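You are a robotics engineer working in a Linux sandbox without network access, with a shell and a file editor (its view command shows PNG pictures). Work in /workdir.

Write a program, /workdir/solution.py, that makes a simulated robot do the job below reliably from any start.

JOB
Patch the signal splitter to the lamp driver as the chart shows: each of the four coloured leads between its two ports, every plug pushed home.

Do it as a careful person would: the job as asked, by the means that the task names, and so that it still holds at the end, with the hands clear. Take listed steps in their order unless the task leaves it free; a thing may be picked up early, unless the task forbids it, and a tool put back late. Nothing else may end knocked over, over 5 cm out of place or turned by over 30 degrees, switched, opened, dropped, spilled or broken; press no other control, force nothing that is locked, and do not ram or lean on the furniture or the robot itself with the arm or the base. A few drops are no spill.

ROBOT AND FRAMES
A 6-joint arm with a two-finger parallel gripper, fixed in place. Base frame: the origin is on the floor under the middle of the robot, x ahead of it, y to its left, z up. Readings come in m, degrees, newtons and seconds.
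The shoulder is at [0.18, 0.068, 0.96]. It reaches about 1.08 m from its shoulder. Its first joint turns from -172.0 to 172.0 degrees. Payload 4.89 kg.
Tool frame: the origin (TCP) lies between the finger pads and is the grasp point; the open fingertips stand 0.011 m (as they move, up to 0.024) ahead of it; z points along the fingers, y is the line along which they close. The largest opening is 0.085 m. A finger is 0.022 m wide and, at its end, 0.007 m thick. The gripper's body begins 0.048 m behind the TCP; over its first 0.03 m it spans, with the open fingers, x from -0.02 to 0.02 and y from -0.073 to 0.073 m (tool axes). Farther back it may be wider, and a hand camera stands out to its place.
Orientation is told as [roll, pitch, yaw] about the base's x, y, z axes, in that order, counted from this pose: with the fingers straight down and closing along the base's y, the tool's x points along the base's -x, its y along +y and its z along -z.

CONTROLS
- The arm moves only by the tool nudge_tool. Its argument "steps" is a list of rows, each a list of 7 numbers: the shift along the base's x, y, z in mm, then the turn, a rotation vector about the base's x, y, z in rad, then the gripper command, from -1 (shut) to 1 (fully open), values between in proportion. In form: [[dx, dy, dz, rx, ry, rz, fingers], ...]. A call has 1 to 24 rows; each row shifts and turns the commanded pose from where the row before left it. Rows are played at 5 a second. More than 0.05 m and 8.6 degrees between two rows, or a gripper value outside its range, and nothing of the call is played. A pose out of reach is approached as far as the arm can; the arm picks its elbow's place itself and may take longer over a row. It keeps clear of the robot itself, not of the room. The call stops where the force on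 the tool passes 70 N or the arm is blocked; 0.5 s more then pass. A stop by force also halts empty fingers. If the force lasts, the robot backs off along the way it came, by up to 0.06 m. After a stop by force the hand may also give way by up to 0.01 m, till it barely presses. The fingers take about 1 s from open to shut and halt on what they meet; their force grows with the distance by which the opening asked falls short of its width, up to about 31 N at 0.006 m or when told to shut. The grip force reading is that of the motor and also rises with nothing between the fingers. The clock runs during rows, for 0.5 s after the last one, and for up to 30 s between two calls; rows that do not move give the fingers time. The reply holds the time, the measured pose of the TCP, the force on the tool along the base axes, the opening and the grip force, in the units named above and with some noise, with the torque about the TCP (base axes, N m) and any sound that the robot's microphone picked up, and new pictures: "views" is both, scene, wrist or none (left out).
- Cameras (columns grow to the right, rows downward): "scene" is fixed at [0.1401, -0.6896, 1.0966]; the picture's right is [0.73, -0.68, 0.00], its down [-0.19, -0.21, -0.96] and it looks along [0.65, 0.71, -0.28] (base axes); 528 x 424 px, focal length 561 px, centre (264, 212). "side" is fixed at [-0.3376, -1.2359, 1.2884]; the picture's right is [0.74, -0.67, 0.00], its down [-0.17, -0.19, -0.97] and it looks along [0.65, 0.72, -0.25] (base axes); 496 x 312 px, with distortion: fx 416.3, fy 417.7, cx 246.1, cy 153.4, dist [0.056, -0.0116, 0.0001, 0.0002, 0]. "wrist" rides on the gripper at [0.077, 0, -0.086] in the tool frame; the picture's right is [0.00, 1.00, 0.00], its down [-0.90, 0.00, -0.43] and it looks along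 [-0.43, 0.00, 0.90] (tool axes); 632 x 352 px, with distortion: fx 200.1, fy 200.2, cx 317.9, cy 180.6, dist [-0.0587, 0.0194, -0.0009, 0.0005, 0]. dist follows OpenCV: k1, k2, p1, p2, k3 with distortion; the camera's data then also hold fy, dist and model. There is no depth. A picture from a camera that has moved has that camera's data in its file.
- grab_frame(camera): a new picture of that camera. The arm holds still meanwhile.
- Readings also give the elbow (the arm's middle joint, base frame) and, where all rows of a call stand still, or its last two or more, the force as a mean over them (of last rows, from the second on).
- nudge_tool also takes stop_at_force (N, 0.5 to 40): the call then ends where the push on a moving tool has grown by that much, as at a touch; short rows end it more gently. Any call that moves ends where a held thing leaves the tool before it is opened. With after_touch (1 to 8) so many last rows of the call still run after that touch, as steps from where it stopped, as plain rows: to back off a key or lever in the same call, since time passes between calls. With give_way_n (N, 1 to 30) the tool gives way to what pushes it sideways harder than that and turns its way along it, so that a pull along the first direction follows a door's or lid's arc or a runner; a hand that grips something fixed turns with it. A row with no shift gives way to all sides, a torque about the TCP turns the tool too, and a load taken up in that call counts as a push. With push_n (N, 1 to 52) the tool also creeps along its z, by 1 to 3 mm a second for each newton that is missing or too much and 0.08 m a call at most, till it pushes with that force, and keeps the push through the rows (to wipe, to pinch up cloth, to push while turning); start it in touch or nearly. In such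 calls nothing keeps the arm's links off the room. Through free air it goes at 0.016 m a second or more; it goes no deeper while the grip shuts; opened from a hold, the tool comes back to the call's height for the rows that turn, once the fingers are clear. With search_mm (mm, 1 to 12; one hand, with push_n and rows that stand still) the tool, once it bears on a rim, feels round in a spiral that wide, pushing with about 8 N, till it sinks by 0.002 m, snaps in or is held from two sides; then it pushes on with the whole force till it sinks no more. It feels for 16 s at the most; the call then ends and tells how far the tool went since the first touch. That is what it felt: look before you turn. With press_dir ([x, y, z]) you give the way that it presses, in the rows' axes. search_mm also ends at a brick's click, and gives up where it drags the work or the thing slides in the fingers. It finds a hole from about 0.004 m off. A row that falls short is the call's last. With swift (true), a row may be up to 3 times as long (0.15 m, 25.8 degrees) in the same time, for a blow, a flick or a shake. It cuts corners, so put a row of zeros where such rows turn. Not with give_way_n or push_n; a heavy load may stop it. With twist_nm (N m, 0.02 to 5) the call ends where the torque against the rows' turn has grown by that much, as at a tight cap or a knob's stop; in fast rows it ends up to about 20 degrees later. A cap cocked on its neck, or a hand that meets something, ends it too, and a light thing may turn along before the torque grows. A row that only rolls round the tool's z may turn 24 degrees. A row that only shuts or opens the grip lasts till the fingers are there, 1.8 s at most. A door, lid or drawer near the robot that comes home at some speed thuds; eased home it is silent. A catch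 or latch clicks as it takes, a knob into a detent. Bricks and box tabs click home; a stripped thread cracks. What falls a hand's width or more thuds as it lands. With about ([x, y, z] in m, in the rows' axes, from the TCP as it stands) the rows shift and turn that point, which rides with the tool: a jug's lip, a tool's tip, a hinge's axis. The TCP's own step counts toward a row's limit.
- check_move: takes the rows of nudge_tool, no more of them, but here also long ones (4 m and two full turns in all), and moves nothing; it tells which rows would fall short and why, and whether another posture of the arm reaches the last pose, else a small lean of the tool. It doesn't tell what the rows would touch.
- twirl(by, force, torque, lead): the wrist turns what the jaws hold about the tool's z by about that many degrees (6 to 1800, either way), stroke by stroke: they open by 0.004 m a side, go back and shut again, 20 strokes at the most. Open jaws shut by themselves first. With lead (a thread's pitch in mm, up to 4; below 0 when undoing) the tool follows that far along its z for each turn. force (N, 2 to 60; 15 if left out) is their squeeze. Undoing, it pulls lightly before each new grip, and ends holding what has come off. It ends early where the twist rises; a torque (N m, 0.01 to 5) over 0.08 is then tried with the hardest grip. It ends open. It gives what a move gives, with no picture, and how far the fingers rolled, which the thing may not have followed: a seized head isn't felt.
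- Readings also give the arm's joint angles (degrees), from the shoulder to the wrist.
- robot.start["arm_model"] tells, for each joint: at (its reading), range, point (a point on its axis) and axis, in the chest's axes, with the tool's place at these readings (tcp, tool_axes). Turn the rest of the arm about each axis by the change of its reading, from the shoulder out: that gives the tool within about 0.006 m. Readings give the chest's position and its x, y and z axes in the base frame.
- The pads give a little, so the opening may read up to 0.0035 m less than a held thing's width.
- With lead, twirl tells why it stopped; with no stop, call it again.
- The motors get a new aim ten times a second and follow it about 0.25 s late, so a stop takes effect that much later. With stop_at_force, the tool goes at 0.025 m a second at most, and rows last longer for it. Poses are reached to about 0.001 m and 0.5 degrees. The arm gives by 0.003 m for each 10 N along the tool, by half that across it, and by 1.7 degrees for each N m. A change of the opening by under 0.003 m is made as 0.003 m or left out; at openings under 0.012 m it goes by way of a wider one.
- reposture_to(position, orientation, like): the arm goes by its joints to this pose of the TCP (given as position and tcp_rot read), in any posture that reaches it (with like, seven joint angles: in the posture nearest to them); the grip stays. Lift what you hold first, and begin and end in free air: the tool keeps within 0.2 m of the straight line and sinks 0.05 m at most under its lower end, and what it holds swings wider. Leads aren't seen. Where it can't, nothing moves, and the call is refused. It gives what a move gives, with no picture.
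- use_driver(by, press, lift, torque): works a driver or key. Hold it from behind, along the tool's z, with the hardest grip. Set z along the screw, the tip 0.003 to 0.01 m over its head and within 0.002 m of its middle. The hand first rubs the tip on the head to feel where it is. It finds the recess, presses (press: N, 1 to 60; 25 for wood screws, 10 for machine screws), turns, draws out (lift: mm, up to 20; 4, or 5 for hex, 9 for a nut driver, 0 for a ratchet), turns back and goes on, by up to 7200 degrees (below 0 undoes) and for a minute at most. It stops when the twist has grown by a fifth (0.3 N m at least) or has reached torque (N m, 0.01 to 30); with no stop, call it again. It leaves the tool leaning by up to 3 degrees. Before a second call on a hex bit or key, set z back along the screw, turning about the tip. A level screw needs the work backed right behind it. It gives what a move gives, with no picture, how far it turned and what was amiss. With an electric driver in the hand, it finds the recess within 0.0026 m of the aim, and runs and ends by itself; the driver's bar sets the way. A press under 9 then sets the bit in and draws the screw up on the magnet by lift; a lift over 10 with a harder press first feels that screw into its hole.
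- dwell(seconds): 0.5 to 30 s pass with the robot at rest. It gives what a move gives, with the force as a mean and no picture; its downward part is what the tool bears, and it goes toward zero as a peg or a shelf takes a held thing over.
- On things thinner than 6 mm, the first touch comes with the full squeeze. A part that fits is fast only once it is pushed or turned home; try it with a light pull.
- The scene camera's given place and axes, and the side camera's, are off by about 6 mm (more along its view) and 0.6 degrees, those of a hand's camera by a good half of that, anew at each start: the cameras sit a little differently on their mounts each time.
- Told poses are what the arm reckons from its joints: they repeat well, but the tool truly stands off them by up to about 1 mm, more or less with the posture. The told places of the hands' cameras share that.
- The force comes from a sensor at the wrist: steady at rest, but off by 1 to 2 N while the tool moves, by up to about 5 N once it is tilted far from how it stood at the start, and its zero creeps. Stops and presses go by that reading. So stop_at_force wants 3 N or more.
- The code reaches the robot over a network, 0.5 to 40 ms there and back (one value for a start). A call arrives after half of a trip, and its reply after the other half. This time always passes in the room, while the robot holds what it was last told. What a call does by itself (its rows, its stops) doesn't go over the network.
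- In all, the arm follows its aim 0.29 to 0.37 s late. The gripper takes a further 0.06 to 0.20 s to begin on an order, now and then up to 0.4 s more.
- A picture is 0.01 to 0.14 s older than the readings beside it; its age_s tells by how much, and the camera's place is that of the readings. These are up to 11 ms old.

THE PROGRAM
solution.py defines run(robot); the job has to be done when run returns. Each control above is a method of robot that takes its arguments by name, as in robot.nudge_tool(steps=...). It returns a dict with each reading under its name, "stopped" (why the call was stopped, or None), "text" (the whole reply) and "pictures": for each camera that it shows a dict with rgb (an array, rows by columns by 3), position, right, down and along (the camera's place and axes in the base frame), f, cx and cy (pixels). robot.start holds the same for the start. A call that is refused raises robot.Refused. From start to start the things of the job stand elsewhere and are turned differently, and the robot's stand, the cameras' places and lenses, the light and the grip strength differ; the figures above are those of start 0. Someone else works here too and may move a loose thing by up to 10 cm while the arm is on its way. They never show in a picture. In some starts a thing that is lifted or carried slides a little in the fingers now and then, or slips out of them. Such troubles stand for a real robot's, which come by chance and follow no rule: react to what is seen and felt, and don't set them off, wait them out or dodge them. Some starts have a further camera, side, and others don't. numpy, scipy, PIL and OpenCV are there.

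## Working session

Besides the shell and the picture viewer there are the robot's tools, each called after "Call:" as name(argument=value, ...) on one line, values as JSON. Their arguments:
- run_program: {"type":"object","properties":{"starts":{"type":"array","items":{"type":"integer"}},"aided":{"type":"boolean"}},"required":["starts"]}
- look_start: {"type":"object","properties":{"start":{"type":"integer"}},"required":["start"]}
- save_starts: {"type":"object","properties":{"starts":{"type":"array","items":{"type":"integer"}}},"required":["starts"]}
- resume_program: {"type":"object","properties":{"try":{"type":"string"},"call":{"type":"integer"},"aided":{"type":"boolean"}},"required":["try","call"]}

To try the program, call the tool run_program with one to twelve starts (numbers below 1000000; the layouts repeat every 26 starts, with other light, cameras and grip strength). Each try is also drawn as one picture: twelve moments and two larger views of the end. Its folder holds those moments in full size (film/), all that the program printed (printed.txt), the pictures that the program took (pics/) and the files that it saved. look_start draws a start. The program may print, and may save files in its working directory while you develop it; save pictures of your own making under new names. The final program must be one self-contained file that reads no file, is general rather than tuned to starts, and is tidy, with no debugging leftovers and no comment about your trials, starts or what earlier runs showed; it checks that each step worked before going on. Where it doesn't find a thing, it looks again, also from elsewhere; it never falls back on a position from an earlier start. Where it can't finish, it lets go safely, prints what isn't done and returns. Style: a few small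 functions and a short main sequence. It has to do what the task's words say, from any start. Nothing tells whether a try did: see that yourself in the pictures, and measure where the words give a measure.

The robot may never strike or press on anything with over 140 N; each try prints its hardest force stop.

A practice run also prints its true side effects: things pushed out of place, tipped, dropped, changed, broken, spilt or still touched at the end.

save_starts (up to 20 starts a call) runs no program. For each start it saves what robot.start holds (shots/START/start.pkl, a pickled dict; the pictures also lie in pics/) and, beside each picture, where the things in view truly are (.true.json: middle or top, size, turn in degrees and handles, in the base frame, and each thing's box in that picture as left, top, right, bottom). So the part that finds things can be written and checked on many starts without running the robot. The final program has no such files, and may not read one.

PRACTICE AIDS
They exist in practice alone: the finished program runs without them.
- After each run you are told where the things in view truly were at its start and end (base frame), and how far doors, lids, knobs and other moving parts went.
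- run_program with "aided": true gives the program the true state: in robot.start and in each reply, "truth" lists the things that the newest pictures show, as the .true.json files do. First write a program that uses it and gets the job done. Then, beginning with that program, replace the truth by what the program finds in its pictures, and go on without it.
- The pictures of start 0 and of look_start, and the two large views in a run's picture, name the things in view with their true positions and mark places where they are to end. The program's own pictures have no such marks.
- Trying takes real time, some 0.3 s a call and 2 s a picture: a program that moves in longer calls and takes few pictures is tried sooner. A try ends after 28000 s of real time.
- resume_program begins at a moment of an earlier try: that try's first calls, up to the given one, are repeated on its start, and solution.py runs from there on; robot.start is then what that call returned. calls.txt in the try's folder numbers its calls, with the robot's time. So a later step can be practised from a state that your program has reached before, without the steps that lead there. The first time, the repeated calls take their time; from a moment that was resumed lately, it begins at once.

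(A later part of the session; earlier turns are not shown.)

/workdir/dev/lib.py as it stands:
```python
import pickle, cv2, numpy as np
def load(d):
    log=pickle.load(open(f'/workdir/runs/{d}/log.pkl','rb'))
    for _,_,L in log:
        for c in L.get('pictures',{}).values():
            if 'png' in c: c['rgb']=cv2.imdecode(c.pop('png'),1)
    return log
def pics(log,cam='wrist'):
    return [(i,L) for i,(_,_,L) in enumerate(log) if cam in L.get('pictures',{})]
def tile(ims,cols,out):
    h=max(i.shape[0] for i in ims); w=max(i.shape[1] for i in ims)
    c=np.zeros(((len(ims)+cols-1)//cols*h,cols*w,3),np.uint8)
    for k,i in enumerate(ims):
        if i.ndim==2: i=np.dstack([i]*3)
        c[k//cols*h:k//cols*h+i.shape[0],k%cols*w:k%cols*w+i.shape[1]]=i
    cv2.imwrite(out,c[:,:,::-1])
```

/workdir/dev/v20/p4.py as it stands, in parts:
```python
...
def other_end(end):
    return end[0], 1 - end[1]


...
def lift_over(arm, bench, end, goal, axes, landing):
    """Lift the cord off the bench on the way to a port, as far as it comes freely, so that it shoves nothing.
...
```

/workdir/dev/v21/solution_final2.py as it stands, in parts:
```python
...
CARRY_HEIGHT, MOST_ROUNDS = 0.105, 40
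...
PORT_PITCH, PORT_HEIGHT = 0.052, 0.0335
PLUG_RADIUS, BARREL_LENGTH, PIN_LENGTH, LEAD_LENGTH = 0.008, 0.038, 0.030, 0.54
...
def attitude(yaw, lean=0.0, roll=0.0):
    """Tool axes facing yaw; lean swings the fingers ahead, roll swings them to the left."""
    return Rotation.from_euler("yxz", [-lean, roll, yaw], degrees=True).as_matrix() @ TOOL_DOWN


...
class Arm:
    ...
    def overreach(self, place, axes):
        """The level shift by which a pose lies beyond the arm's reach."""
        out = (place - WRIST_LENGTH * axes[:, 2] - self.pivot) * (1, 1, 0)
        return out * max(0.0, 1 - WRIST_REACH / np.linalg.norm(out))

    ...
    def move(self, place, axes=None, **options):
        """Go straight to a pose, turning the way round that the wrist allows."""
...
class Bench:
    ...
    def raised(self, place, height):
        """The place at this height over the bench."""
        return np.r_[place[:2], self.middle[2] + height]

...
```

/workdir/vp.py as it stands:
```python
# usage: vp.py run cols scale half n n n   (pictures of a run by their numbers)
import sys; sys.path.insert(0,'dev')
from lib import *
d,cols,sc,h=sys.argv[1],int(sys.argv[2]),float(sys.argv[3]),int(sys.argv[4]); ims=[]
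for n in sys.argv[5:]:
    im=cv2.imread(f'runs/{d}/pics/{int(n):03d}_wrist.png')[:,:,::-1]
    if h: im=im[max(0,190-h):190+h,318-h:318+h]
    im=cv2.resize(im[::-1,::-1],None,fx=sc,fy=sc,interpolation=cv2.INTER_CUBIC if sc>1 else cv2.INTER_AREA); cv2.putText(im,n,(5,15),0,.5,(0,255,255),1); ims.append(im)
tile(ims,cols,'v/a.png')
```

Call:
run_program(starts=[1040,1382,1722,2062,2402,2743,3082,3422,3761,4100,4439,4783], aided=false)

```text
start 1040: the program ran to its end; ended at 621 s after 218 calls; force stops 0; side effects: none; picture: runs/022_start1040/film.png
truly, at the start (base frame, m): blue patch lead middle [0.659, -0.098, 0.723]; blue plug middle [0.656, 0.177, 0.728], turned 0.0 degrees; blue plug middle [0.662, -0.373, 0.728], turned -180.0 degrees; red patch lead middle [0.702, 0.051, 0.723]; red plug middle [0.712, 0.325, 0.728], turned -2.0 degrees; red plug middle [0.691, -0.224, 0.728], turned 178.0 degrees; green patch lead middle [0.735, -0.102, 0.723]; green plug middle [0.732, 0.173, 0.728], turned 1.0 degrees; green plug middle [0.738, -0.377, 0.728], turned -179.0 degrees; yellow patch lead middle [0.845, -0.031, 0.723]; yellow plug middle [0.873, 0.243, 0.728], turned -6.0 degrees; yellow plug middle [0.817, -0.304, 0.728], turned 174.0 degrees
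truly, at the end (base frame, m): blue patch lead middle [0.735, -0.096, 0.735]; blue plug middle [0.86, 0.059, 0.754], turned -90.0 degrees; blue plug middle [0.86, -0.263, 0.754], turned -90.0 degrees; red patch lead middle [0.751, -0.026, 0.734]; red plug middle [0.86, 0.163, 0.754], turned -90.0 degrees; red plug middle [0.86, -0.211, 0.754], turned -90.0 degrees; green patch lead middle [0.713, -0.079, 0.736]; green plug middle [0.86, 0.007, 0.754], turned -90.0 degrees; green plug middle [0.86, -0.159, 0.754], turned -90.0 degrees; yellow patch lead middle [0.727, -0.025, 0.737]; yellow plug middle [0.86, 0.111, 0.754], turned -90.0 degrees; yellow plug middle [0.86, -0.107, 0.754], turned -90.0 degrees
All four leads are patched.

start 1382: the program ran to its end; ended at 649 s after 236 calls; force stops 0; side effects: none; picture: runs/022_start1382/film.png
truly, at the start (base frame, m): blue patch lead middle [0.647, -0.119, 0.723]; blue plug middle [0.663, 0.156, 0.728], turned -3.0 degrees; blue plug middle [0.631, -0.393, 0.728], turned 177.0 degrees; red patch lead middle [0.701, -0.025, 0.723]; red plug middle [0.705, 0.25, 0.728], turned -1.0 degrees; red plug middle [0.697, -0.3, 0.728], turned 179.0 degrees; green patch lead middle [0.735, -0.071, 0.723]; green plug middle [0.74, 0.204, 0.728], turned -1.0 degrees; green plug middle [0.731, -0.346, 0.728], turned 179.0 degrees; yellow patch lead middle [0.815, 0.005, 0.723]; yellow plug middle [0.787, 0.279, 0.728], turned 6.0 degrees; yellow plug middle [0.842, -0.268, 0.728], turned -174.0 degrees
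truly, at the end (base frame, m): blue patch lead middle [0.748, -0.127, 0.735]; blue plug middle [0.86, 0.009, 0.754], turned -90.0 degrees; blue plug middle [0.86, -0.313, 0.754], turned -90.0 degrees; red patch lead middle [0.752, -0.077, 0.732]; red plug middle [0.86, 0.113, 0.754], turned -90.0 degrees; red plug middle [0.86, -0.261, 0.754], turned -90.0 degrees; green patch lead middle [0.715, -0.127, 0.746]; green plug middle [0.86, -0.043, 0.754], turned -90.0 degrees; green plug middle [0.86, -0.209, 0.754], turned -90.0 degrees; yellow patch lead middle [0.72, -0.07, 0.733]; yellow plug middle [0.86, 0.061, 0.754], turned -90.0 degrees; yellow plug middle [0.86, -0.157, 0.754], turned -90.0 degrees; patch chart middle [1.074, -0.121, 0.877], turned -93.0 degrees
All four leads are patched.

start 1722: the program ran to its end; ended at 679 s after 243 calls; force stops 0; side effects: none; picture: runs/022_start1722/film.png
truly, at the start (base frame, m): blue patch lead middle [0.632, -0.052, 0.723]; blue plug middle [0.62, 0.223, 0.728], turned 2.0 degrees; blue plug middle [0.644, -0.327, 0.728], turned -178.0 degrees; red patch lead middle [0.721, 0.127, 0.723]; red plug middle [0.725, 0.402, 0.728], turned -1.0 degrees; red plug middle [0.719, -0.148, 0.728], turned 179.0 degrees; green patch lead middle [0.843, 0.09, 0.724]; green plug middle [0.859, 0.363, 0.728], turned -4.0 degrees; green plug middle [0.826, -0.184, 0.728], turned 178.0 degrees; yellow patch lead middle [0.852, -0.078, 0.725]; yellow plug middle [0.829, 0.196, 0.728], turned 9.0 degrees; yellow plug middle [0.855, -0.352, 0.728], turned 177.0 degrees
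truly, at the end (base frame, m): blue patch lead middle [0.738, -0.042, 0.733]; blue plug middle [0.86, 0.109, 0.754], turned -90.0 degrees; blue plug middle [0.86, -0.213, 0.754], turned -90.0 degrees; red patch lead middle [0.753, 0.024, 0.734]; red plug middle [0.86, 0.213, 0.754], turned -90.0 degrees; red plug middle [0.86, -0.161, 0.754], turned -90.0 degrees; green patch lead middle [0.722, -0.018, 0.751]; green plug middle [0.86, 0.057, 0.754], turned -90.0 degrees; green plug middle [0.86, -0.109, 0.754], turned -89.0 degrees; yellow patch lead middle [0.727, 0.021, 0.746]; yellow plug middle [0.86, 0.161, 0.754], turned -90.0 degrees; yellow plug middle [0.86, -0.057, 0.754], turned -90.0 degrees
All four leads are patched.

start 2062: the program ran to its end; ended at 811 s after 306 calls; force stops 0; side effects: none; picture: runs/022_start2062/film.png
truly, at the start (base frame, m): blue patch lead middle [0.63, -0.005, 0.723]; blue plug middle [0.628, 0.27, 0.728], turned 0.0 degrees; blue plug middle [0.633, -0.28, 0.728], turned -180.0 degrees; red patch lead middle [0.699, 0.012, 0.723]; red plug middle [0.709, 0.287, 0.728], turned -2.0 degrees; red plug middle [0.689, -0.263, 0.728], turned 178.0 degrees; green patch lead middle [0.746, 0.02, 0.723]; green plug middle [0.762, 0.294, 0.728], turned -4.0 degrees; green plug middle [0.729, -0.255, 0.728], turned 176.0 degrees; yellow patch lead middle [0.811, 0.127, 0.723]; yellow plug middle [0.766, 0.398, 0.728], turned 9.0 degrees; yellow plug middle [0.856, -0.145, 0.728], turned -171.0 degrees
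truly, at the end (base frame, m): blue patch lead middle [0.737, 0.002, 0.733]; blue plug middle [0.86, 0.159, 0.754], turned -90.0 degrees; blue plug middle [0.86, -0.163, 0.754], turned -90.0 degrees; red patch lead middle [0.749, 0.076, 0.736]; red plug middle [0.86, 0.263, 0.754], turned -90.0 degrees; red plug middle [0.86, -0.111, 0.754], turned -90.0 degrees; green patch lead middle [0.731, 0.057, 0.737]; green plug middle [0.86, 0.107, 0.754], turned -90.0 degrees; green plug middle [0.86, -0.059, 0.754], turned -90.0 degrees; yellow patch lead middle [0.727, 0.068, 0.737]; yellow plug middle [0.86, 0.211, 0.754], turned -90.0 degrees; yellow plug middle [0.86, -0.007, 0.754], turned -90.0 degrees
Trying again: the plug slipped from the fingers.
Trying again: the red plug is not in its port.
Trying again: there is no room to take the red lead.
All four leads are patched.

start 2402: the program ran to its end; ended at 738 s after 249 calls; force stops 0; side effects: none; picture: runs/022_start2402/film.png
truly, at the start (base frame, m): blue patch lead middle [0.48, -0.069, 0.723]; blue plug middle [0.483, 0.206, 0.728], turned -1.0 degrees; blue plug middle [0.477, -0.344, 0.728], turned 179.0 degrees; red patch lead middle [0.533, -0.01, 0.723]; red plug middle [0.543, 0.265, 0.728], turned -2.0 degrees; red plug middle [0.523, -0.285, 0.728], turned 178.0 degrees; green patch lead middle [0.676, -0.049, 0.723]; green plug middle [0.717, 0.221, 0.728], turned -4.0 degrees; green plug middle [0.681, -0.319, 0.728], turned -166.0 degrees; yellow patch lead middle [0.704, -0.159, 0.723]; yellow plug middle [0.696, 0.115, 0.728], turned 3.0 degrees; yellow plug middle [0.708, -0.434, 0.728], turned 179.0 degrees
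truly, at the end (base frame, m): blue patch lead middle [0.589, -0.141, 0.733]; blue plug middle [0.71, 0.009, 0.754], turned -90.0 degrees; blue plug middle [0.71, -0.313, 0.754], turned -90.0 degrees; red patch lead middle [0.599, -0.076, 0.736]; red plug middle [0.71, 0.113, 0.754], turned -90.0 degrees; red plug middle [0.71, -0.261, 0.754], turned -90.0 degrees; green patch lead middle [0.564, -0.119, 0.735]; green plug middle [0.71, -0.043, 0.754], turned -90.0 degrees; green plug middle [0.71, -0.209, 0.754], turned -90.0 degrees; yellow patch lead middle [0.573, -0.074, 0.735]; yellow plug middle [0.71, 0.061, 0.754], turned -90.0 degrees; yellow plug middle [0.71, -0.157, 0.754], turned -90.0 degrees
All four leads are patched.

start 2743: the program ran to its end; ended at 680 s after 237 calls; force stops 0; side effects: none; picture: runs/022_start2743/film.png
truly, at the start (base frame, m): blue patch lead middle [0.569, -0.064, 0.723]; blue plug middle [0.569, 0.211, 0.728], turned 0.0 degrees; blue plug middle [0.568, -0.339, 0.728], turned 180.0 degrees; red patch lead middle [0.626, -0.017, 0.723]; red plug middle [0.622, 0.258, 0.728], turned 1.0 degrees; red plug middle [0.626, -0.292, 0.728], turned 178.0 degrees; green patch lead middle [0.721, -0.044, 0.723]; green plug middle [0.697, 0.226, 0.728], turned 10.0 degrees; green plug middle [0.654, -0.3, 0.728], turned 149.0 degrees; yellow patch lead middle [0.791, -0.142, 0.723]; yellow plug middle [0.784, 0.133, 0.728], turned 1.0 degrees; yellow plug middle [0.797, -0.417, 0.728], turned -179.0 degrees
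truly, at the end (base frame, m): blue patch lead middle [0.686, -0.143, 0.732]; blue plug middle [0.81, 0.009, 0.754], turned -90.0 degrees; blue plug middle [0.81, -0.313, 0.754], turned -90.0 degrees; red patch lead middle [0.7, -0.076, 0.738]; red plug middle [0.81, 0.113, 0.754], turned -90.0 degrees; red plug middle [0.81, -0.261, 0.754], turned -90.0 degrees; green patch lead middle [0.677, -0.105, 0.733]; green plug middle [0.81, -0.043, 0.754], turned -90.0 degrees; green plug middle [0.81, -0.209, 0.754], turned -90.0 degrees; yellow patch lead middle [0.677, -0.081, 0.736]; yellow plug middle [0.81, 0.061, 0.754], turned -90.0 degrees; yellow plug middle [0.81, -0.157, 0.754], turned -90.0 degrees
All four leads are patched.

start 3082: the program ran to its end; ended at 648 s after 229 calls; force stops 0; side effects: none; picture: runs/022_start3082/film.png
truly, at the start (base frame, m): blue patch lead middle [0.597, -0.057, 0.724]; blue plug middle [0.657, 0.211, 0.728], turned -12.0 degrees; blue plug middle [0.541, -0.326, 0.728], turned 171.0 degrees; red patch lead middle [0.578, -0.139, 0.723]; red plug middle [0.553, 0.13, 0.728], turned -4.0 degrees; red plug middle [0.606, -0.408, 0.728], turned 177.0 degrees; green patch lead middle [0.642, -0.233, 0.723]; green plug middle [0.632, 0.041, 0.728], turned 2.0 degrees; green plug middle [0.654, -0.508, 0.728], turned -178.0 degrees; yellow patch lead middle [0.722, -0.209, 0.723]; yellow plug middle [0.751, 0.065, 0.728], turned -6.0 degrees; yellow plug middle [0.693, -0.482, 0.728], turned 174.0 degrees
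truly, at the end (base frame, m): blue patch lead middle [0.636, -0.193, 0.735]; blue plug middle [0.76, -0.041, 0.754], turned -90.0 degrees; blue plug middle [0.76, -0.363, 0.754], turned -90.0 degrees; red patch lead middle [0.649, -0.126, 0.739]; red plug middle [0.76, 0.063, 0.754], turned -90.0 degrees; red plug middle [0.76, -0.311, 0.754], turned -90.0 degrees; green patch lead middle [0.614, -0.18, 0.737]; green plug middle [0.76, -0.093, 0.754], turned -90.0 degrees; green plug middle [0.76, -0.259, 0.754], turned -90.0 degrees; yellow patch lead middle [0.626, -0.129, 0.737]; yellow plug middle [0.76, 0.011, 0.754], turned -90.0 degrees; yellow plug middle [0.76, -0.207, 0.754], turned -90.0 degrees
All four leads are patched.

start 3422: the program ran to its end; ended at 714 s after 249 calls; force stops 0; side effects: none; picture: runs/022_start3422/film.png
truly, at the start (base frame, m): blue patch lead middle [0.593, -0.133, 0.723]; blue plug middle [0.58, 0.142, 0.728], turned 3.0 degrees; blue plug middle [0.606, -0.407, 0.728], turned -177.0 degrees; red patch lead middle [0.643, 0.032, 0.724]; red plug middle [0.649, 0.307, 0.728], turned 0.0 degrees; red plug middle [0.641, -0.241, 0.728], turned -174.0 degrees; green patch lead middle [0.646, 0.0, 0.723]; green plug middle [0.596, 0.267, 0.728], turned 4.0 degrees; green plug middle [0.691, -0.267, 0.728], turned 178.0 degrees; yellow patch lead middle [0.795, -0.012, 0.723]; yellow plug middle [0.828, 0.26, 0.728], turned -13.0 degrees; yellow plug middle [0.782, -0.287, 0.728], turned 177.0 degrees
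truly, at the end (base frame, m): blue patch lead middle [0.684, -0.146, 0.735]; blue plug middle [0.81, 0.009, 0.754], turned -90.0 degrees; blue plug middle [0.81, -0.313, 0.754], turned -91.0 degrees; red patch lead middle [0.699, -0.077, 0.741]; red plug middle [0.81, 0.113, 0.754], turned -90.0 degrees; red plug middle [0.81, -0.261, 0.754], turned -90.0 degrees; green patch lead middle [0.676, -0.144, 0.742]; green plug middle [0.81, -0.043, 0.754], turned -90.0 degrees; green plug middle [0.81, -0.209, 0.754], turned -90.0 degrees; yellow patch lead middle [0.686, -0.09, 0.756]; yellow plug middle [0.81, 0.061, 0.754], turned -90.0 degrees; yellow plug middle [0.81, -0.157, 0.754], turned -90.0 degrees; patch chart middle [1.068, -0.141, 0.877], turned -95.0 degrees
All four leads are patched.

start 3761: the program ran to its end; ended at 674 s after 236 calls; force stops 0; side effects: none; picture: runs/022_start3761/film.png
truly, at the start (base frame, m): blue patch lead middle [0.691, -0.087, 0.723]; blue plug middle [0.701, 0.188, 0.728], turned -2.0 degrees; blue plug middle [0.68, -0.362, 0.728], turned 178.0 degrees; red patch lead middle [0.75, 0.077, 0.724]; red plug middle [0.815, 0.34, 0.728], turned -20.0 degrees; red plug middle [0.729, -0.196, 0.728], turned 174.0 degrees; green patch lead middle [0.894, -0.11, 0.723]; green plug middle [0.901, 0.165, 0.728], turned -2.0 degrees; green plug middle [0.888, -0.385, 0.728], turned 178.0 degrees; yellow patch lead middle [0.802, 0.084, 0.723]; yellow plug middle [0.745, 0.352, 0.728], turned 1.0 degrees; yellow plug middle [0.864, -0.182, 0.728], turned -168.0 degrees
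truly, at the end (base frame, m): blue patch lead middle [0.807, -0.047, 0.734]; blue plug middle [0.91, 0.109, 0.754], turned -90.0 degrees; blue plug middle [0.91, -0.213, 0.754], turned -90.0 degrees; red patch lead middle [0.799, 0.023, 0.739]; red plug middle [0.91, 0.213, 0.754], turned 90.0 degrees; red plug middle [0.91, -0.161, 0.754], turned 89.0 degrees; green patch lead middle [0.764, -0.006, 0.737]; green plug middle [0.91, 0.057, 0.754], turned -90.0 degrees; green plug middle [0.91, -0.109, 0.754], turned -90.0 degrees; yellow patch lead middle [0.788, 0.027, 0.739]; yellow plug middle [0.91, 0.161, 0.754], turned -90.0 degrees; yellow plug middle [0.91, -0.057, 0.754], turned -90.0 degrees
All four leads are patched.

start 4100: the program ran to its end; ended at 840 s after 283 calls; force stops 0; side effects: none; picture: runs/022_start4100/film.png
truly, at the start (base frame, m): blue patch lead middle [0.546, 0.028, 0.723]; blue plug middle [0.553, 0.303, 0.728], turned -2.0 degrees; blue plug middle [0.539, -0.247, 0.728], turned 178.0 degrees; red patch lead middle [0.676, -0.117, 0.724]; red plug middle [0.61, 0.15, 0.728], turned 12.0 degrees; red plug middle [0.744, -0.384, 0.728], turned -166.0 degrees; green patch lead middle [0.634, -0.043, 0.723]; green plug middle [0.663, 0.23, 0.728], turned -5.0 degrees; green plug middle [0.606, -0.317, 0.728], turned 174.0 degrees; yellow patch lead middle [0.722, 0.106, 0.723]; yellow plug middle [0.733, 0.381, 0.728], turned -2.0 degrees; yellow plug middle [0.711, -0.169, 0.728], turned 178.0 degrees
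truly, at the end (base frame, m): blue patch lead middle [0.638, -0.04, 0.733]; blue plug middle [0.76, 0.109, 0.754], turned -90.0 degrees; blue plug middle [0.76, -0.213, 0.754], turned -90.0 degrees; red patch lead middle [0.657, 0.013, 0.737]; red plug middle [0.76, 0.213, 0.754], turned -90.0 degrees; red plug middle [0.76, -0.161, 0.754], turned -90.0 degrees; green patch lead middle [0.613, -0.029, 0.735]; green plug middle [0.76, 0.057, 0.754], turned -90.0 degrees; green plug middle [0.76, -0.109, 0.754], turned -90.0 degrees; yellow patch lead middle [0.624, 0.027, 0.733]; yellow plug middle [0.76, 0.161, 0.754], turned -90.0 degrees; yellow plug middle [0.76, -0.057, 0.754], turned -90.0 degrees
Trying again: the yellow cord is no longer free where it was.
All four leads are patched.

start 4439: the program ran to its end; ended at 652 s after 238 calls; force stops 0; side effects: none; picture: runs/022_start4439/film.png
truly, at the start (base frame, m): blue patch lead middle [0.565, -0.055, 0.723]; blue plug middle [0.529, 0.218, 0.728], turned 7.0 degrees; blue plug middle [0.602, -0.327, 0.728], turned -173.0 degrees; red patch lead middle [0.558, 0.181, 0.723]; red plug middle [0.529, 0.455, 0.728], turned 6.0 degrees; red plug middle [0.597, -0.091, 0.728], turned -169.0 degrees; green patch lead middle [0.755, -0.066, 0.723]; green plug middle [0.752, 0.209, 0.728], turned 1.0 degrees; green plug middle [0.758, -0.341, 0.728], turned -179.0 degrees; yellow patch lead middle [0.67, 0.074, 0.723]; yellow plug middle [0.66, 0.349, 0.728], turned 2.0 degrees; yellow plug middle [0.679, -0.201, 0.728], turned -178.0 degrees
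truly, at the end (base frame, m): blue patch lead middle [0.638, 0.005, 0.734]; blue plug middle [0.76, 0.159, 0.754], turned -90.0 degrees; blue plug middle [0.76, -0.163, 0.754], turned -90.0 degrees; red patch lead middle [0.65, 0.074, 0.736]; red plug middle [0.76, 0.263, 0.754], turned -90.0 degrees; red plug middle [0.76, -0.111, 0.754], turned -90.0 degrees; green patch lead middle [0.613, 0.027, 0.735]; green plug middle [0.76, 0.107, 0.754], turned -90.0 degrees; green plug middle [0.76, -0.059, 0.754], turned -90.0 degrees; yellow patch lead middle [0.627, 0.068, 0.736]; yellow plug middle [0.76, 0.211, 0.754], turned -90.0 degrees; yellow plug middle [0.76, -0.007, 0.754], turned -90.0 degrees
All four leads are patched.

start 4783: the program ran to its end; ended at 1633 s after 549 calls; force stops 2, the hardest at 70 N; side effects: none; picture: runs/022_start4783/film.png
truly, at the start (base frame, m): blue patch lead middle [0.754, -0.138, 0.723]; blue plug middle [0.698, 0.132, 0.728], turned 12.0 degrees; blue plug middle [0.81, -0.407, 0.728], turned -168.0 degrees; red patch lead middle [0.84, 0.101, 0.723]; red plug middle [0.786, 0.371, 0.728], turned 11.0 degrees; red plug middle [0.893, -0.168, 0.728], turned -168.0 degrees; green patch lead middle [0.842, -0.1, 0.723]; green plug middle [0.83, 0.175, 0.728], turned 2.0 degrees; green plug middle [0.855, -0.375, 0.728], turned -177.0 degrees; yellow patch lead middle [0.886, 0.008, 0.723]; yellow plug middle [0.907, 0.282, 0.728], turned -5.0 degrees; yellow plug middle [0.864, -0.266, 0.728], turned 175.0 degrees
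truly, at the end (base frame, m): blue patch lead middle [0.786, -0.046, 0.739]; blue plug middle [0.91, 0.109, 0.754], turned -90.0 degrees; blue plug middle [0.91, -0.213, 0.754], turned -90.0 degrees; red patch lead middle [0.807, 0.012, 0.74]; red plug middle [0.91, 0.213, 0.754], turned 90.0 degrees; red plug middle [0.91, -0.161, 0.754], turned 90.0 degrees; green patch lead middle [0.765, -0.029, 0.732]; green plug middle [0.91, 0.057, 0.754], turned -90.0 degrees; green plug middle [0.91, -0.109, 0.754], turned -90.0 degrees; yellow patch lead middle [0.85, -0.098, 0.741]; yellow plug middle [0.91, -0.057, 0.754], turned -90.0 degrees; yellow plug middle [0.769, -0.083, 0.728], turned 16.0 degrees; patch chart middle [1.147, 0.02, 0.877], turned -92.0 degrees
Trying again: the yellow plug would not go home.
Trying again: the lead caught on something.
Trying again: the lead caught on something.
Trying again: the lead caught on something.
Trying again: the lead caught on something.
Trying again: the fingers met something on the way down.
Trying again: the lead caught on something.
Trying again: there is no room to take the yellow lead.
Trying again: the fingers did not close on the right thing.
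Trying again: the lead caught on something.
Trying again: a yellow plug could not be made out.
Trying again: the fingers met something on the way down.
Trying again: there is no room to take the yellow lead.
Trying again: the fingers did not close on the right thing.
Trying again: the fingers met something on the way down.
Trying again: a yellow plug could not be made out.
Trying again: the fingers met something on the way down.
Trying again: a yellow plug could not be made out.
Trying again: the fingers met something on the way down.
Trying again: there is no room to take the yellow lead.
Trying again: the fingers met something on the way down.
Trying again: there is no room to take the yellow lead.
Trying again: the fingers met something on the way down.
Trying again: there is no room to take the yellow lead.
Trying again: the fingers met something on the way down.
Trying again: there is no room to take the yellow lead.
Trying again: the fingers met something on the way down.
Trying again: there is no room to take the yellow lead.
Trying again: the fingers met something on the way down.
Trying again: there is no room to take the yellow lead.
Not plugged home: yellow at the splitter.
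```

```bash
cd /workdir && diff solution.py dev/v21/solution_final2.py && ls runs/022_start4783/pics/*wrist.png | sed 's/.*\///;s/_wrist.png//' | tr '\n' ' '; cat dev/mkres.py; cat build.sh; cat ev.py
```

```text
000 001 002 003 005 006 007 009 010 011 013 014 015 017 018 020 022 037 038 040 054 066 067 068 070 085 096 097 098 100 119 139 156 157 168 169 171 191 202 203 204 205 206 217 218 220 230 245 247 248 249 273 286 287 288 290 299 310 311 312 313 324 325 326 335 336 337 338 350 351 352 354 365 366 367 371 373 374 375 384 385 386 400 401 402 403 404 405 406 414 432 447 448 449 450 452 458 459 460 470 471 472 473 475 476 477 478 479 480 481 486 487 488 489 490 491 492 498 499 500 502 505 506 510 511 512 514 515 516 517 518 520 522 523 528 529 530 532 534 535 536 537 539 540 541 545 547 548 549 550 551 553 554 558 559 560 561 562 563 564 569 570 571 573 574 575 576 577 581 582 583 584 585 586 589 590 594 595 596 597 598 599 600 601 605 606 607 609 610 # usage: mkres.py run_start seated(e.g. r0,r1,..) [extra code]  -> solution.py that skips the survey
exec(open('/workdir/dev/off.py').read())
d=sys.argv[1]; log,V,bench=setup(d); CN=dict(r='red',y='yellow',g='green',b='blue')
v=next(iter(V.values())); told=View(v.picture)
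mount=np.r_[(v.eye-told.eye)@told.axes.T, Rotation.from_matrix(v.axes@told.axes.T).as_rotvec()]
seated={(CN[s[0]],int(s[1])) for s in sys.argv[2].split(',') if s}
code=f'''
_Arm = Arm
def Arm(robot):
    robot.start.setdefault('arm_model', {{'point': [[0.06, 0, 0]]}})
    arm = _Arm(robot); arm.mount = np.array({mount.tolist()}); return arm
def survey(arm):
    bench = Bench([Box(m, y) for m, y in {[(b.middle.tolist(),float(b.yaw)) for b in bench.boxes]}])
    chart = {{'red':(0,2),'yellow':(1,0),'blue':(2,3),'green':(3,1)}}
    bench.ports = {{(n, s): bench.boxes[s].ports[chart[n][s]] for n in chart for s in (0, 1)}}
    bench.seated = set({list(seated)}); bench.home = set(bench.seated)
    {sys.argv[3] if len(sys.argv)>3 else ''}
    return bench
'''
open('/workdir/solution.py','w').write(''.join(open(f'/workdir/dev/p{i}.py').read() for i in (1,2,3,4))+code+open('/workdir/dev/log.py').read())
#!/bin/sh
cat dev/p1.py dev/p2.py dev/p3.py dev/p4.py dev/log.py > solution.py && python3 -m py_compile solution.py
import sys,re,glob
run=sys.argv[1]
ds=[f'runs/{run}_start{s}' for s in sys.argv[2:]] or sorted(glob.glob(f'runs/{run}_start*'),key=lambda d:int(d.split('start')[1]))
for d in ds:
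    n=0; out=''; pokes=0; sh=[]
    for l in open(d+'/trace.txt'):
        m=re.match(r'(\d+) ',l)
        if m:
            n=int(m.group(1))
            if 'stopped' in l and 'changed by' not in l: out+=f' <{n}:{l[l.index("stopped"):].strip()[-34:]}>'
            continue
        w=l.split()
        if w[1]=='TAKE': out+=f' | {n}:{w[2][2]}{w[3][0]}'+('(-)' if l.strip().endswith('None') else ''); pokes=0
        elif w[1]=='poke': pokes+=1
        elif w[1]=='push':
            v=re.findall(r'-?\d+\.\d*',l); out+=(f' p{pokes}' if pokes>1 else '')+f' {"" if w[2]=="True" else "NOSNAP"}{-float(v[3]):.0f}N'; pokes=0
        elif w[1]=='shift':
            if float(w[2])<.8: out+=' s?'
            elif abs(float(w[3]))>3.4: out+=f' s{w[3]}'
        elif w[1]=='TROUBLE': out+=f' !{n}:'+l.split(')')[-1].strip()[-32:]
        elif w[1] in('TOW','REGRIP','draw','HAUL','CHECK','SWEEP','FETCH'): out+=' '+w[1]
    print(d.split('start')[1],out)
```

View /workdir/runs/022_start4783/film.png

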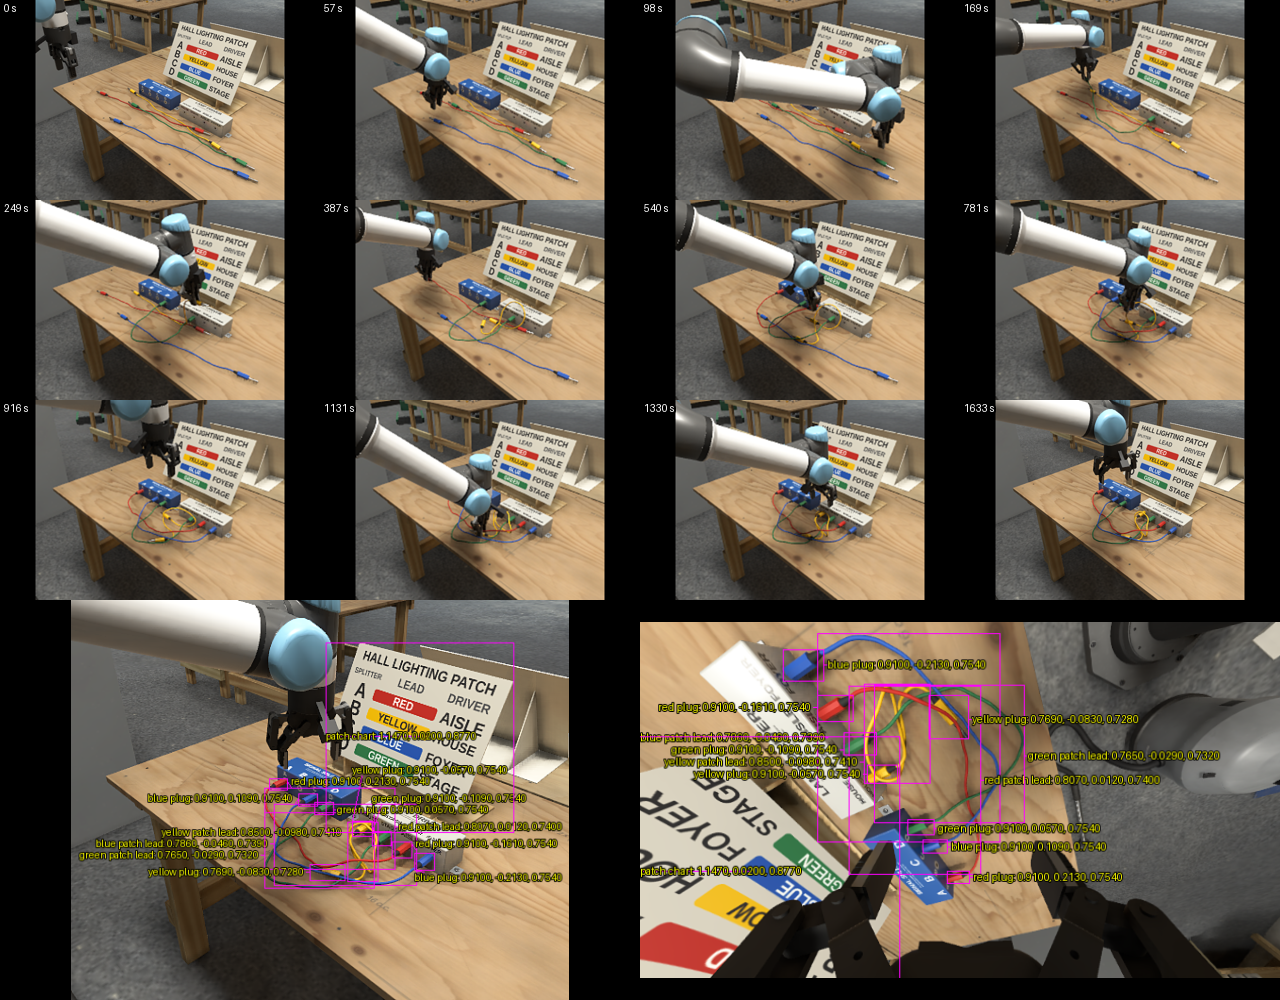

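```bash
cd /workdir && python3 vp.py 022_start4783 3 0.66 0 18 20 67 68 97 98 100 119 139 168 169 171 ; sed -n 84,106p runs/022_start4783/calls.txt | tr '\n' ';'
```

```text
84 269.8 s nudge_tool;85 275.3 s nudge_tool;86 280.8 s nudge_tool;87 286.4 s nudge_tool;88 288.9 s nudge_tool;89 292.5 s nudge_tool;90 293.9 s nudge_tool;91 297.0 s nudge_tool;92 298.5 s nudge_tool;93 299.5 s nudge_tool;94 300.4 s nudge_tool;95 301.4 s nudge_tool;96 302.3 s nudge_tool;97 303.2 s nudge_tool;98 304.2 s nudge_tool;99 305.1 s nudge_tool;100 306.1 s nudge_tool;101 307.0 s nudge_tool;102 307.9 s nudge_tool;103 308.9 s nudge_tool;104 310.0 s nudge_tool;105 312.0 s nudge_tool;106 313.3 s nudge_tool;
```

View /workdir/v/a.png

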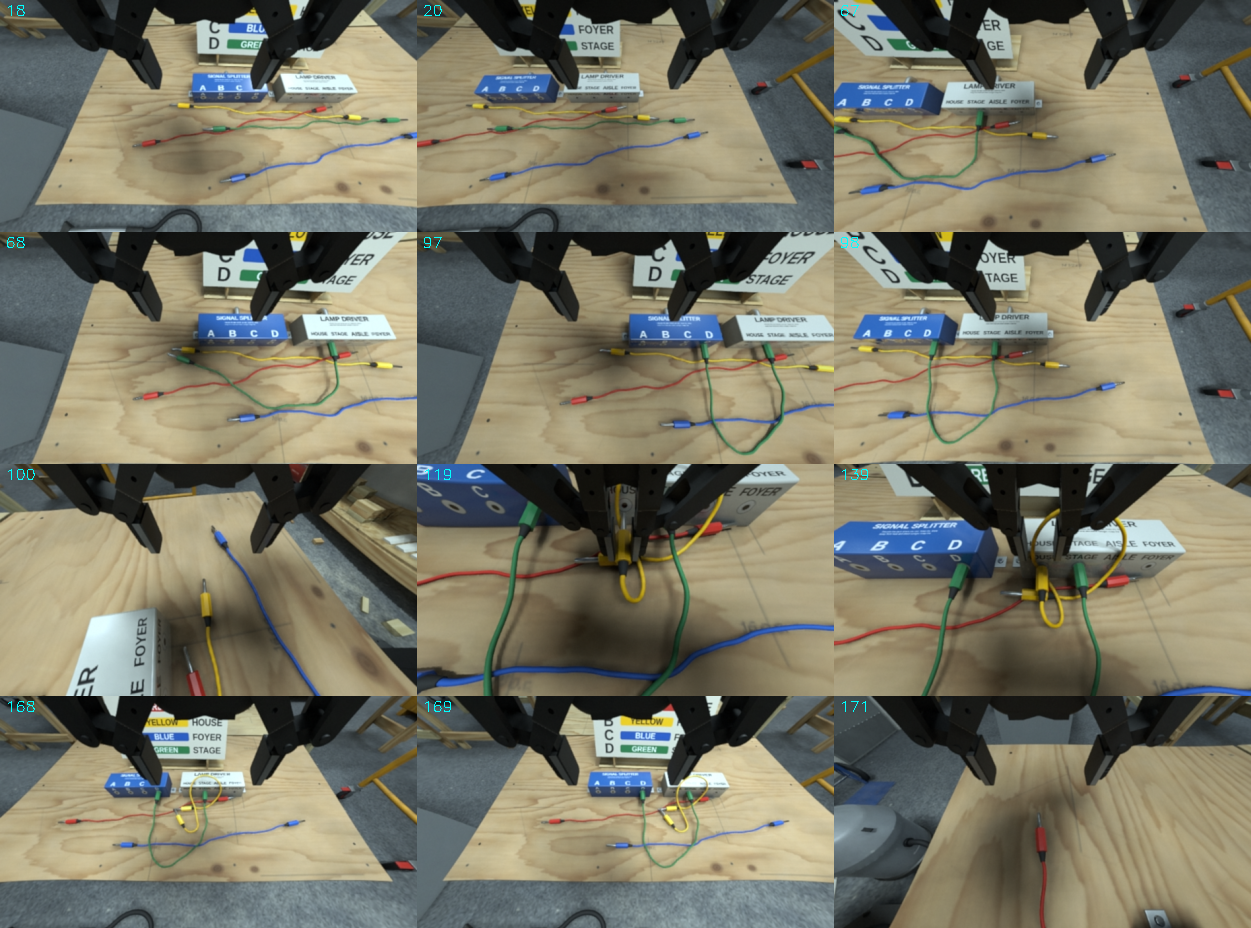

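```bash
cd /workdir && python3 vp.py 022_start4783 5 1.15 110 203 217 220 230 245 247 249 286 288 310 312 313 324 326 335 337 338 350 352 354; cat runs/022_start4783/printed.txt | head -5; grep -v nudge_tool$ runs/022_start4783/calls.txt | head
```

```text
Trying again: the yellow plug would not go home.
Trying again: the lead caught on something.
Trying again: the lead caught on something.
Trying again: the lead caught on something.
Trying again: the lead caught on something.
```

View /workdir/v/a.png

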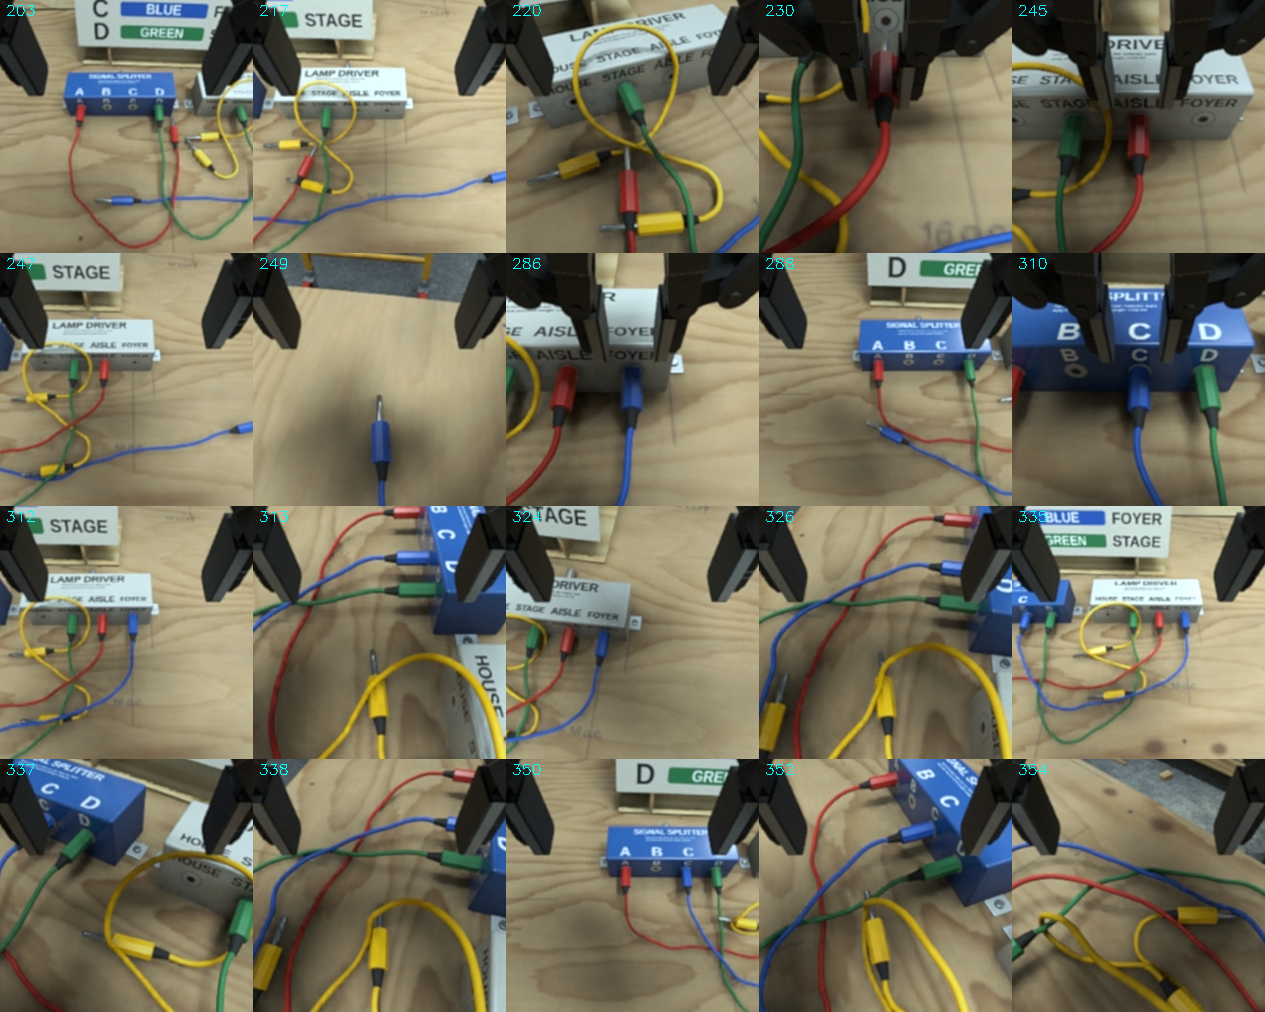

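```bash
cd /workdir && for r in 019 020; do python3 ev.py $r | cut -c1-330; done; grep -n "def lift_over" -A 32 dev/p4.py
```

```text
77  FETCH | 28:g1 14N | 50:g0(-) TOW | 62:g0 17N | 86:y1 SWEEP 22N | 116:y0(-) !117:d is no longer free where it was | 120:y0(-) HAUL SWEEP 16N | 155:y0 13N | 179:r0 SWEEP 14N | 213:r1 13N | 234:b1 9N | 254:b0 draw NOSNAP34N REGRIP NOSNAP52N !302:the blue plug would not go home | 309:b0(-) !309:is no room to take the blue lead |
79  FETCH FETCH | 40:y0 SWEEP 18N | 75:y1 14N | 98:g0 SWEEP 18N | 133:g1 9N | 156:r0 12N | 176:r1 15N | 197:b1 SWEEP 14N | 230:b0 14N CHECK
80  FETCH FETCH | 40:g1 SWEEP 16N | 74:g0 10N | 97:y0 SWEEP 12N | 130:y1(-) !130:ellow plug could not be made out | 133:y1 p3 13N | 164:b0 12N | 184:b1 12N | 204:r0 12N | 225:r1(-) TOW | 238:r1 draw !246:the lead caught on something | 253:r1 p3 13N CHECK
81  FETCH FETCH FETCH | 52:y1 SWEEP s-4.5 18N | 85:y0 9N | 109:g1 SWEEP 15N | 138:g0(-) TOW | 151:g0(-) HAUL SWEEP 10N | 184:g0 12N | 208:b1 14N | 228:b0(-) TOW !231:rs met something on the way down | 235:b0(-) HAUL SWEEP 19N | 272:b0 18N | 295:r1 14N | 318:r0 s-3.7 16N CHECK
83  FETCH | 41:g1 SWEEP 11N | 75:g0 draw p3 21N | 109:y0 SWEEP 23N | 147:y1 s-3.7 <164: thing left the tool; the commande> !165:he plug slipped from the fingers | 170:y1 draw 9N | 194:b1 18N | 215:b0 20N | 242:r0 23N | 265:r1 16N CHECK
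84  FETCH FETCH | 41:g0 SWEEP 13N | 76:g1 s-3.5 22N | 102:y1 11N | 124:y0 draw 13N | 148:b1 s-3.5 20N | 169:b0 25N | 192:r0 13N | 213:r1 22N CHECK
85  FETCH | 28:y0 SWEEP 14N | 60:y1 16N | 84:g1 SWEEP 15N | 118:g0 12N | 142:r0 SWEEP 10N | 175:r1 p3 12N | 203:b1 11N | 222:b0 13N CHECK
87  FETCH | 28:y0 SWEEP 12N | 61:y1 22N | 87:g0 draw 22N | 111:g1 11N | 135:b1 9N FETCH | 167:b0(-) TOW | 179:b0 draw 10N | 201:r0 9N | 220:r1 s-3.5 14N CHECK
89  FETCH FETCH FETCH | 52:y0 15N | 73:y1 12N | 96:g1 SWEEP 16N | 130:g0 10N | 153:b1 11N | 173:b0 12N | 195:r0 17N | 216:r1 17N CHECK
90  FETCH FETCH | 40:y1 SWEEP 10N | 74:y0(-) TOW !77:rs met something on the way down | 81:y0(-) HAUL SWEEP 10N | 117:y0(-) TOW !120:rs met something on the way down | 124:b1 15N | 144:b0 !146:rs met something on the way down | 150:b0 !152:rs met something on the way down | 156:b0 TOW !159:rs met something on the way down | 163:
93  FETCH FETCH | 40:g1 SWEEP s-4.2 20N | 75:g0(-) TOW | 88:g0 draw 14N | 113:y0 SWEEP s-4.7 p2 14N | 148:y1 p3 16N | 180:b1 18N | 201:b0 s-4.2 20N | 226:r1 25N | 249:r0 s-4.5 22N CHECK
102  FETCH FETCH | 40:y0 SWEEP p2 15N | 77:y1 17N | 103:g1 12N | 125:g0 14N | 149:b0 SWEEP p2 9N | 185:b1 12N | 206:r1 12N | 226:r0 14N CHECK
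104  FETCH | 28:y0 SWEEP 9N | 60:y1 13N | 83:g1 11N | 103:g0 draw 23N | 130:r1 18N | 150:r0 s-4.7 17N | 171:b1 s-3.5 22N | 193:b0 17N CHECK
108  FETCH | 28:y0 SWEEP 28N | 64:y1 p3 10N | 95:g1 15N | 116:g0 9N | 138:r0 14N | 158:r1 draw 14N | 180:b0 17N | 202:b1 15N CHECK
112  FETCH FETCH | 40:y0 SWEEP 10N | 74:y1 p3 23N | 106:g0 25N | 131:g1 13N | 155:r0 18N | 176:r1 22N | 200:b0 14N | 221:b1 25N CHECK
114  FETCH FETCH | 40:y1 SWEEP p2 15N | 77:y0 21N | 102:g0 SWEEP 22N | 138:g1 23N | 164:b1 10N | 184:b0 18N | 207:r1 18N | 229:r0 14N CHECK
117  FETCH FETCH | 40:y1 SWEEP 21N | 76:y0 10N | 99:g0 16N | 121:g1 draw 13N | 145:b1 14N | 165:b0 13N | 187:r1 17N | 208:r0 15N CHECK
118  FETCH FETCH | 40:y1 SWEEP 18N | 75:y0 12N | 98:g1 16N | 119:g0 draw 10N | 144:b1 14N | 165:b0 16N | 187:r0 s-3.5 13N | 207:r1 18N CHECK
120  FETCH FETCH FETCH | 52:y0 SWEEP s-5.2 p2 18N | 89:y1 9N | 112:b1 15N | 132:b0 draw 18N | 155:g0 13N | 178:g1 draw 17N | 202:r0 s-3.7 17N | 223:r1 11N CHECK
121  FETCH FETCH | 40:g1 SWEEP s-3.7 14N | 74:g0 draw 16N | 99:y0 18N FETCH | 133:y1 17N | 156:r1 16N | 178:r0 17N | 198:b0 15N | 218:b1 s-3.7 20N CHECK
122  FETCH FETCH | 40:y0 14N | 61:y1(-) !61: no room to take the yellow lead | 64:y1(-) HAUL SWEEP 14N | 99:y1 11N | 123:r1 SWEEP 9N | 156:r0 s-4.2 16N | 177:g0 s-3.5 29N | 201:g1 11N | 225:b1 14N | 245:b0 15N CHECK
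123  FETCH FETCH | 40:g1 SWEEP 9N | 73:g0 9N | 96:y0 13N | 117:y1 11N | 141:b1 10N | 161:b0 draw 16N | 183:r1 10N | 203:r0 11N CHECK
124  FETCH FETCH | 40:r0 SWEEP 14N | 73:r1 15N | 94:y0 12N | 114:y1 17N | 138:g1 SWEEP 13N | 171:g0 15N | 195:b1 16N | 215:b0 13N CHECK
125  FETCH FETCH | 40:r0 SWEEP 9N | 73:r1 !75:rs met something on the way down | 79:r1 !81:rs met something on the way down | 85:r1 TOW | 98:r1 draw 15N | 120:y0 SWEEP 10N | 153:y1 p3 18N | 184:b1 16N | 204:b0 12N | 226:g0 15N | 248:g1 10N CHECK
344:def lift_over(arm, bench, end, goal, axes, landing):
345-    """Lift the cord off the bench on the way to a port, as far as it comes freely, so that it shoves nothing.
346-
347-    With a landing, the whole lead is lifted, so that its other plug comes down there.
348-    """
349-    if landing is not None:
350-        NOTE('SWEEP', landing)
351-        top, axes = bench.raised(landing, LEAD_LENGTH + 0.09), attitude(bench.yaw, 70)
352-    else:
353-        span = np.linalg.norm(bench.ports[end] - bench.ports[other_end(end)])
354-        top = bench.raised(goal, max(CARRY_HEIGHT, PORT_HEIGHT + max(0.0, 0.33 ** 2 - span ** 2) ** 0.5))
355-    arm.move(top - arm.overreach(top, axes), axes, step=0.005, stop_at_force=6)
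356-
357-
358-def plug_in(arm, bench, end, held, lean, landing):
359-    """Carry the held plug to its port and push it home."""
360-    box = bench.boxes[end[1]]
361-    axes, middle = attitude(box.yaw, lean), bench.ports[end] - box.inward * (BARREL_LENGTH / 2 + PIN_LENGTH)
362-    before = middle - axes @ held - 0.016 * box.inward
363-    carry(arm, arm.place + box.inward * ((before - arm.place) @ box.inward))
364-    if landing is not None or other_end(end) in bench.seated:
365-        lift_over(arm, bench, end, before, axes, landing)
366-    carry(arm, bench.raised(before, CARRY_HEIGHT), axes)
367-    carry(arm, before, axes, rest=2, views="wrist")
368-    shift = plug_shift(arm.view(), end[0], arm.place + arm.axes @ held, box.inward)
369-    if shift is None:
370-        raise Trouble(f"the {end[0]} plug is not in the fingers")
371-    depth = find_hole(arm, box, middle, held + shift * box.inward @ axes)
372-    bench.seated.add(end)
373-    push(arm, bench, end, PIN_LENGTH - depth)
374-    secure(arm, bench, end)
375-
376-
```

```bash
cd /workdir && python3 - <<'E'
import glob,re
for d in sorted(glob.glob('runs/019_start*')+glob.glob('runs/020_start*')):
    L=open(d+'/trace.txt').read().split('\n'); seated=0
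    for i,l in enumerate(L):
        if '# push' in l: seated+=1
        if 'SWEEP' in l:
            out=[]
            for m in L[i+1:i+12]:
                if "'stop_at_force': 6" not in m: break
                if 'stopped' in m or 'touch' in m or 'changed' in m: out.append(m[m.index('->'):][:150])
            if out or seated: print(d[5:],int(d.split('start')[1])%26,'pushes before',seated,out)
E
```

```text
019_start102 24 pushes before 4 []
019_start77 25 pushes before 2 ['-> 290.5 [0.8288, 0.1644, 1.1382] [23.9, -42.4, -52.4] [-0.1, -1.5, -1.9] [-0.31, 0.11, -0.08] 0.0155 33.0  stopped in row 11: the force on the tool c']
019_start77 25 pushes before 3 []
019_start77 25 pushes before 5 []
019_start79 1 pushes before 2 []
019_start79 1 pushes before 6 []
019_start80 2 pushes before 2 []
019_start81 3 pushes before 2 ['-> 392.8 [0.7315, 0.0691, 1.1969] [18.6, -53.3, -42.6] [3.0, -1.8, -4.1] [-0.1, 0.36, -0.2] 0.0156 44.9  stopped in row 16: the force on the tool chan']
019_start81 3 pushes before 3 []
019_start81 3 pushes before 6 []
019_start83 5 pushes before 2 []
019_start85 7 pushes before 2 []
019_start85 7 pushes before 4 []
019_start89 11 pushes before 2 []
019_start90 12 pushes before 1 []
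019_start90 12 pushes before 4 []
019_start93 15 pushes before 2 []
020_start114 10 pushes before 2 []
020_start122 18 pushes before 1 []
020_start122 18 pushes before 3 []
020_start124 20 pushes before 4 []
020_start125 21 pushes before 2 []
```

```bash
cd /workdir && cp dev/p4.py dev/p4_v21.txt && python3 - <<'E'
s=open('dev/p4.py').read()
old=s[s.index('def lift_over'):s.index('def plug_in')]
new='''def hoist(arm, place, axes):
    """Raise a lead as far as it comes freely; false if it catches."""
    return arm.move(place - arm.overreach(place, axes), axes, step=0.005, stop_at_force=6)


def lift_whole(arm, bench, end, landing):
    """Let a lead hang over the landing, having drawn it out sideways from under the loops of the seated ones."""
    NOTE('SWEEP', landing)
    outside = bench.middle - 0.08 * bench.inward + (0.48 if end[1] else -0.48) * bench.right
    for place in [outside, landing] if bench.seated else [landing]:
        if not hoist(arm, bench.raised(place, LEAD_LENGTH + 0.09), attitude(bench.yaw, 70)):
            return


def lift_loop(arm, bench, end, goal, axes):
    """Lift a half-plugged lead off the bench on the way to its second port, so that its loop shoves nothing."""
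    span = np.linalg.norm(bench.ports[end] - bench.ports[other_end(end)])
    hoist(arm, bench.raised(goal, max(CARRY_HEIGHT, PORT_HEIGHT + max(0.0, 0.33 ** 2 - span ** 2) ** 0.5)), axes)


'''
s=s.replace(old,new)
s=s.replace('''    if landing is not None or other_end(end) in bench.seated:
        lift_over(arm, bench, end, before, axes, landing)
''','''    if landing is not None:
        lift_whole(arm, bench, end, landing)
    elif other_end(end) in bench.seated:
        lift_loop(arm, bench, end, before, axes)
''')
open('dev/p4.py','w').write(s)
E
./build.sh && python3 -c "print([26*k+l for k,l in zip(range(200,400,7),[25,25,25,3,3,7])])"
```

```text
[5225, 5407, 5589, 5749, 5931, 6117]
```

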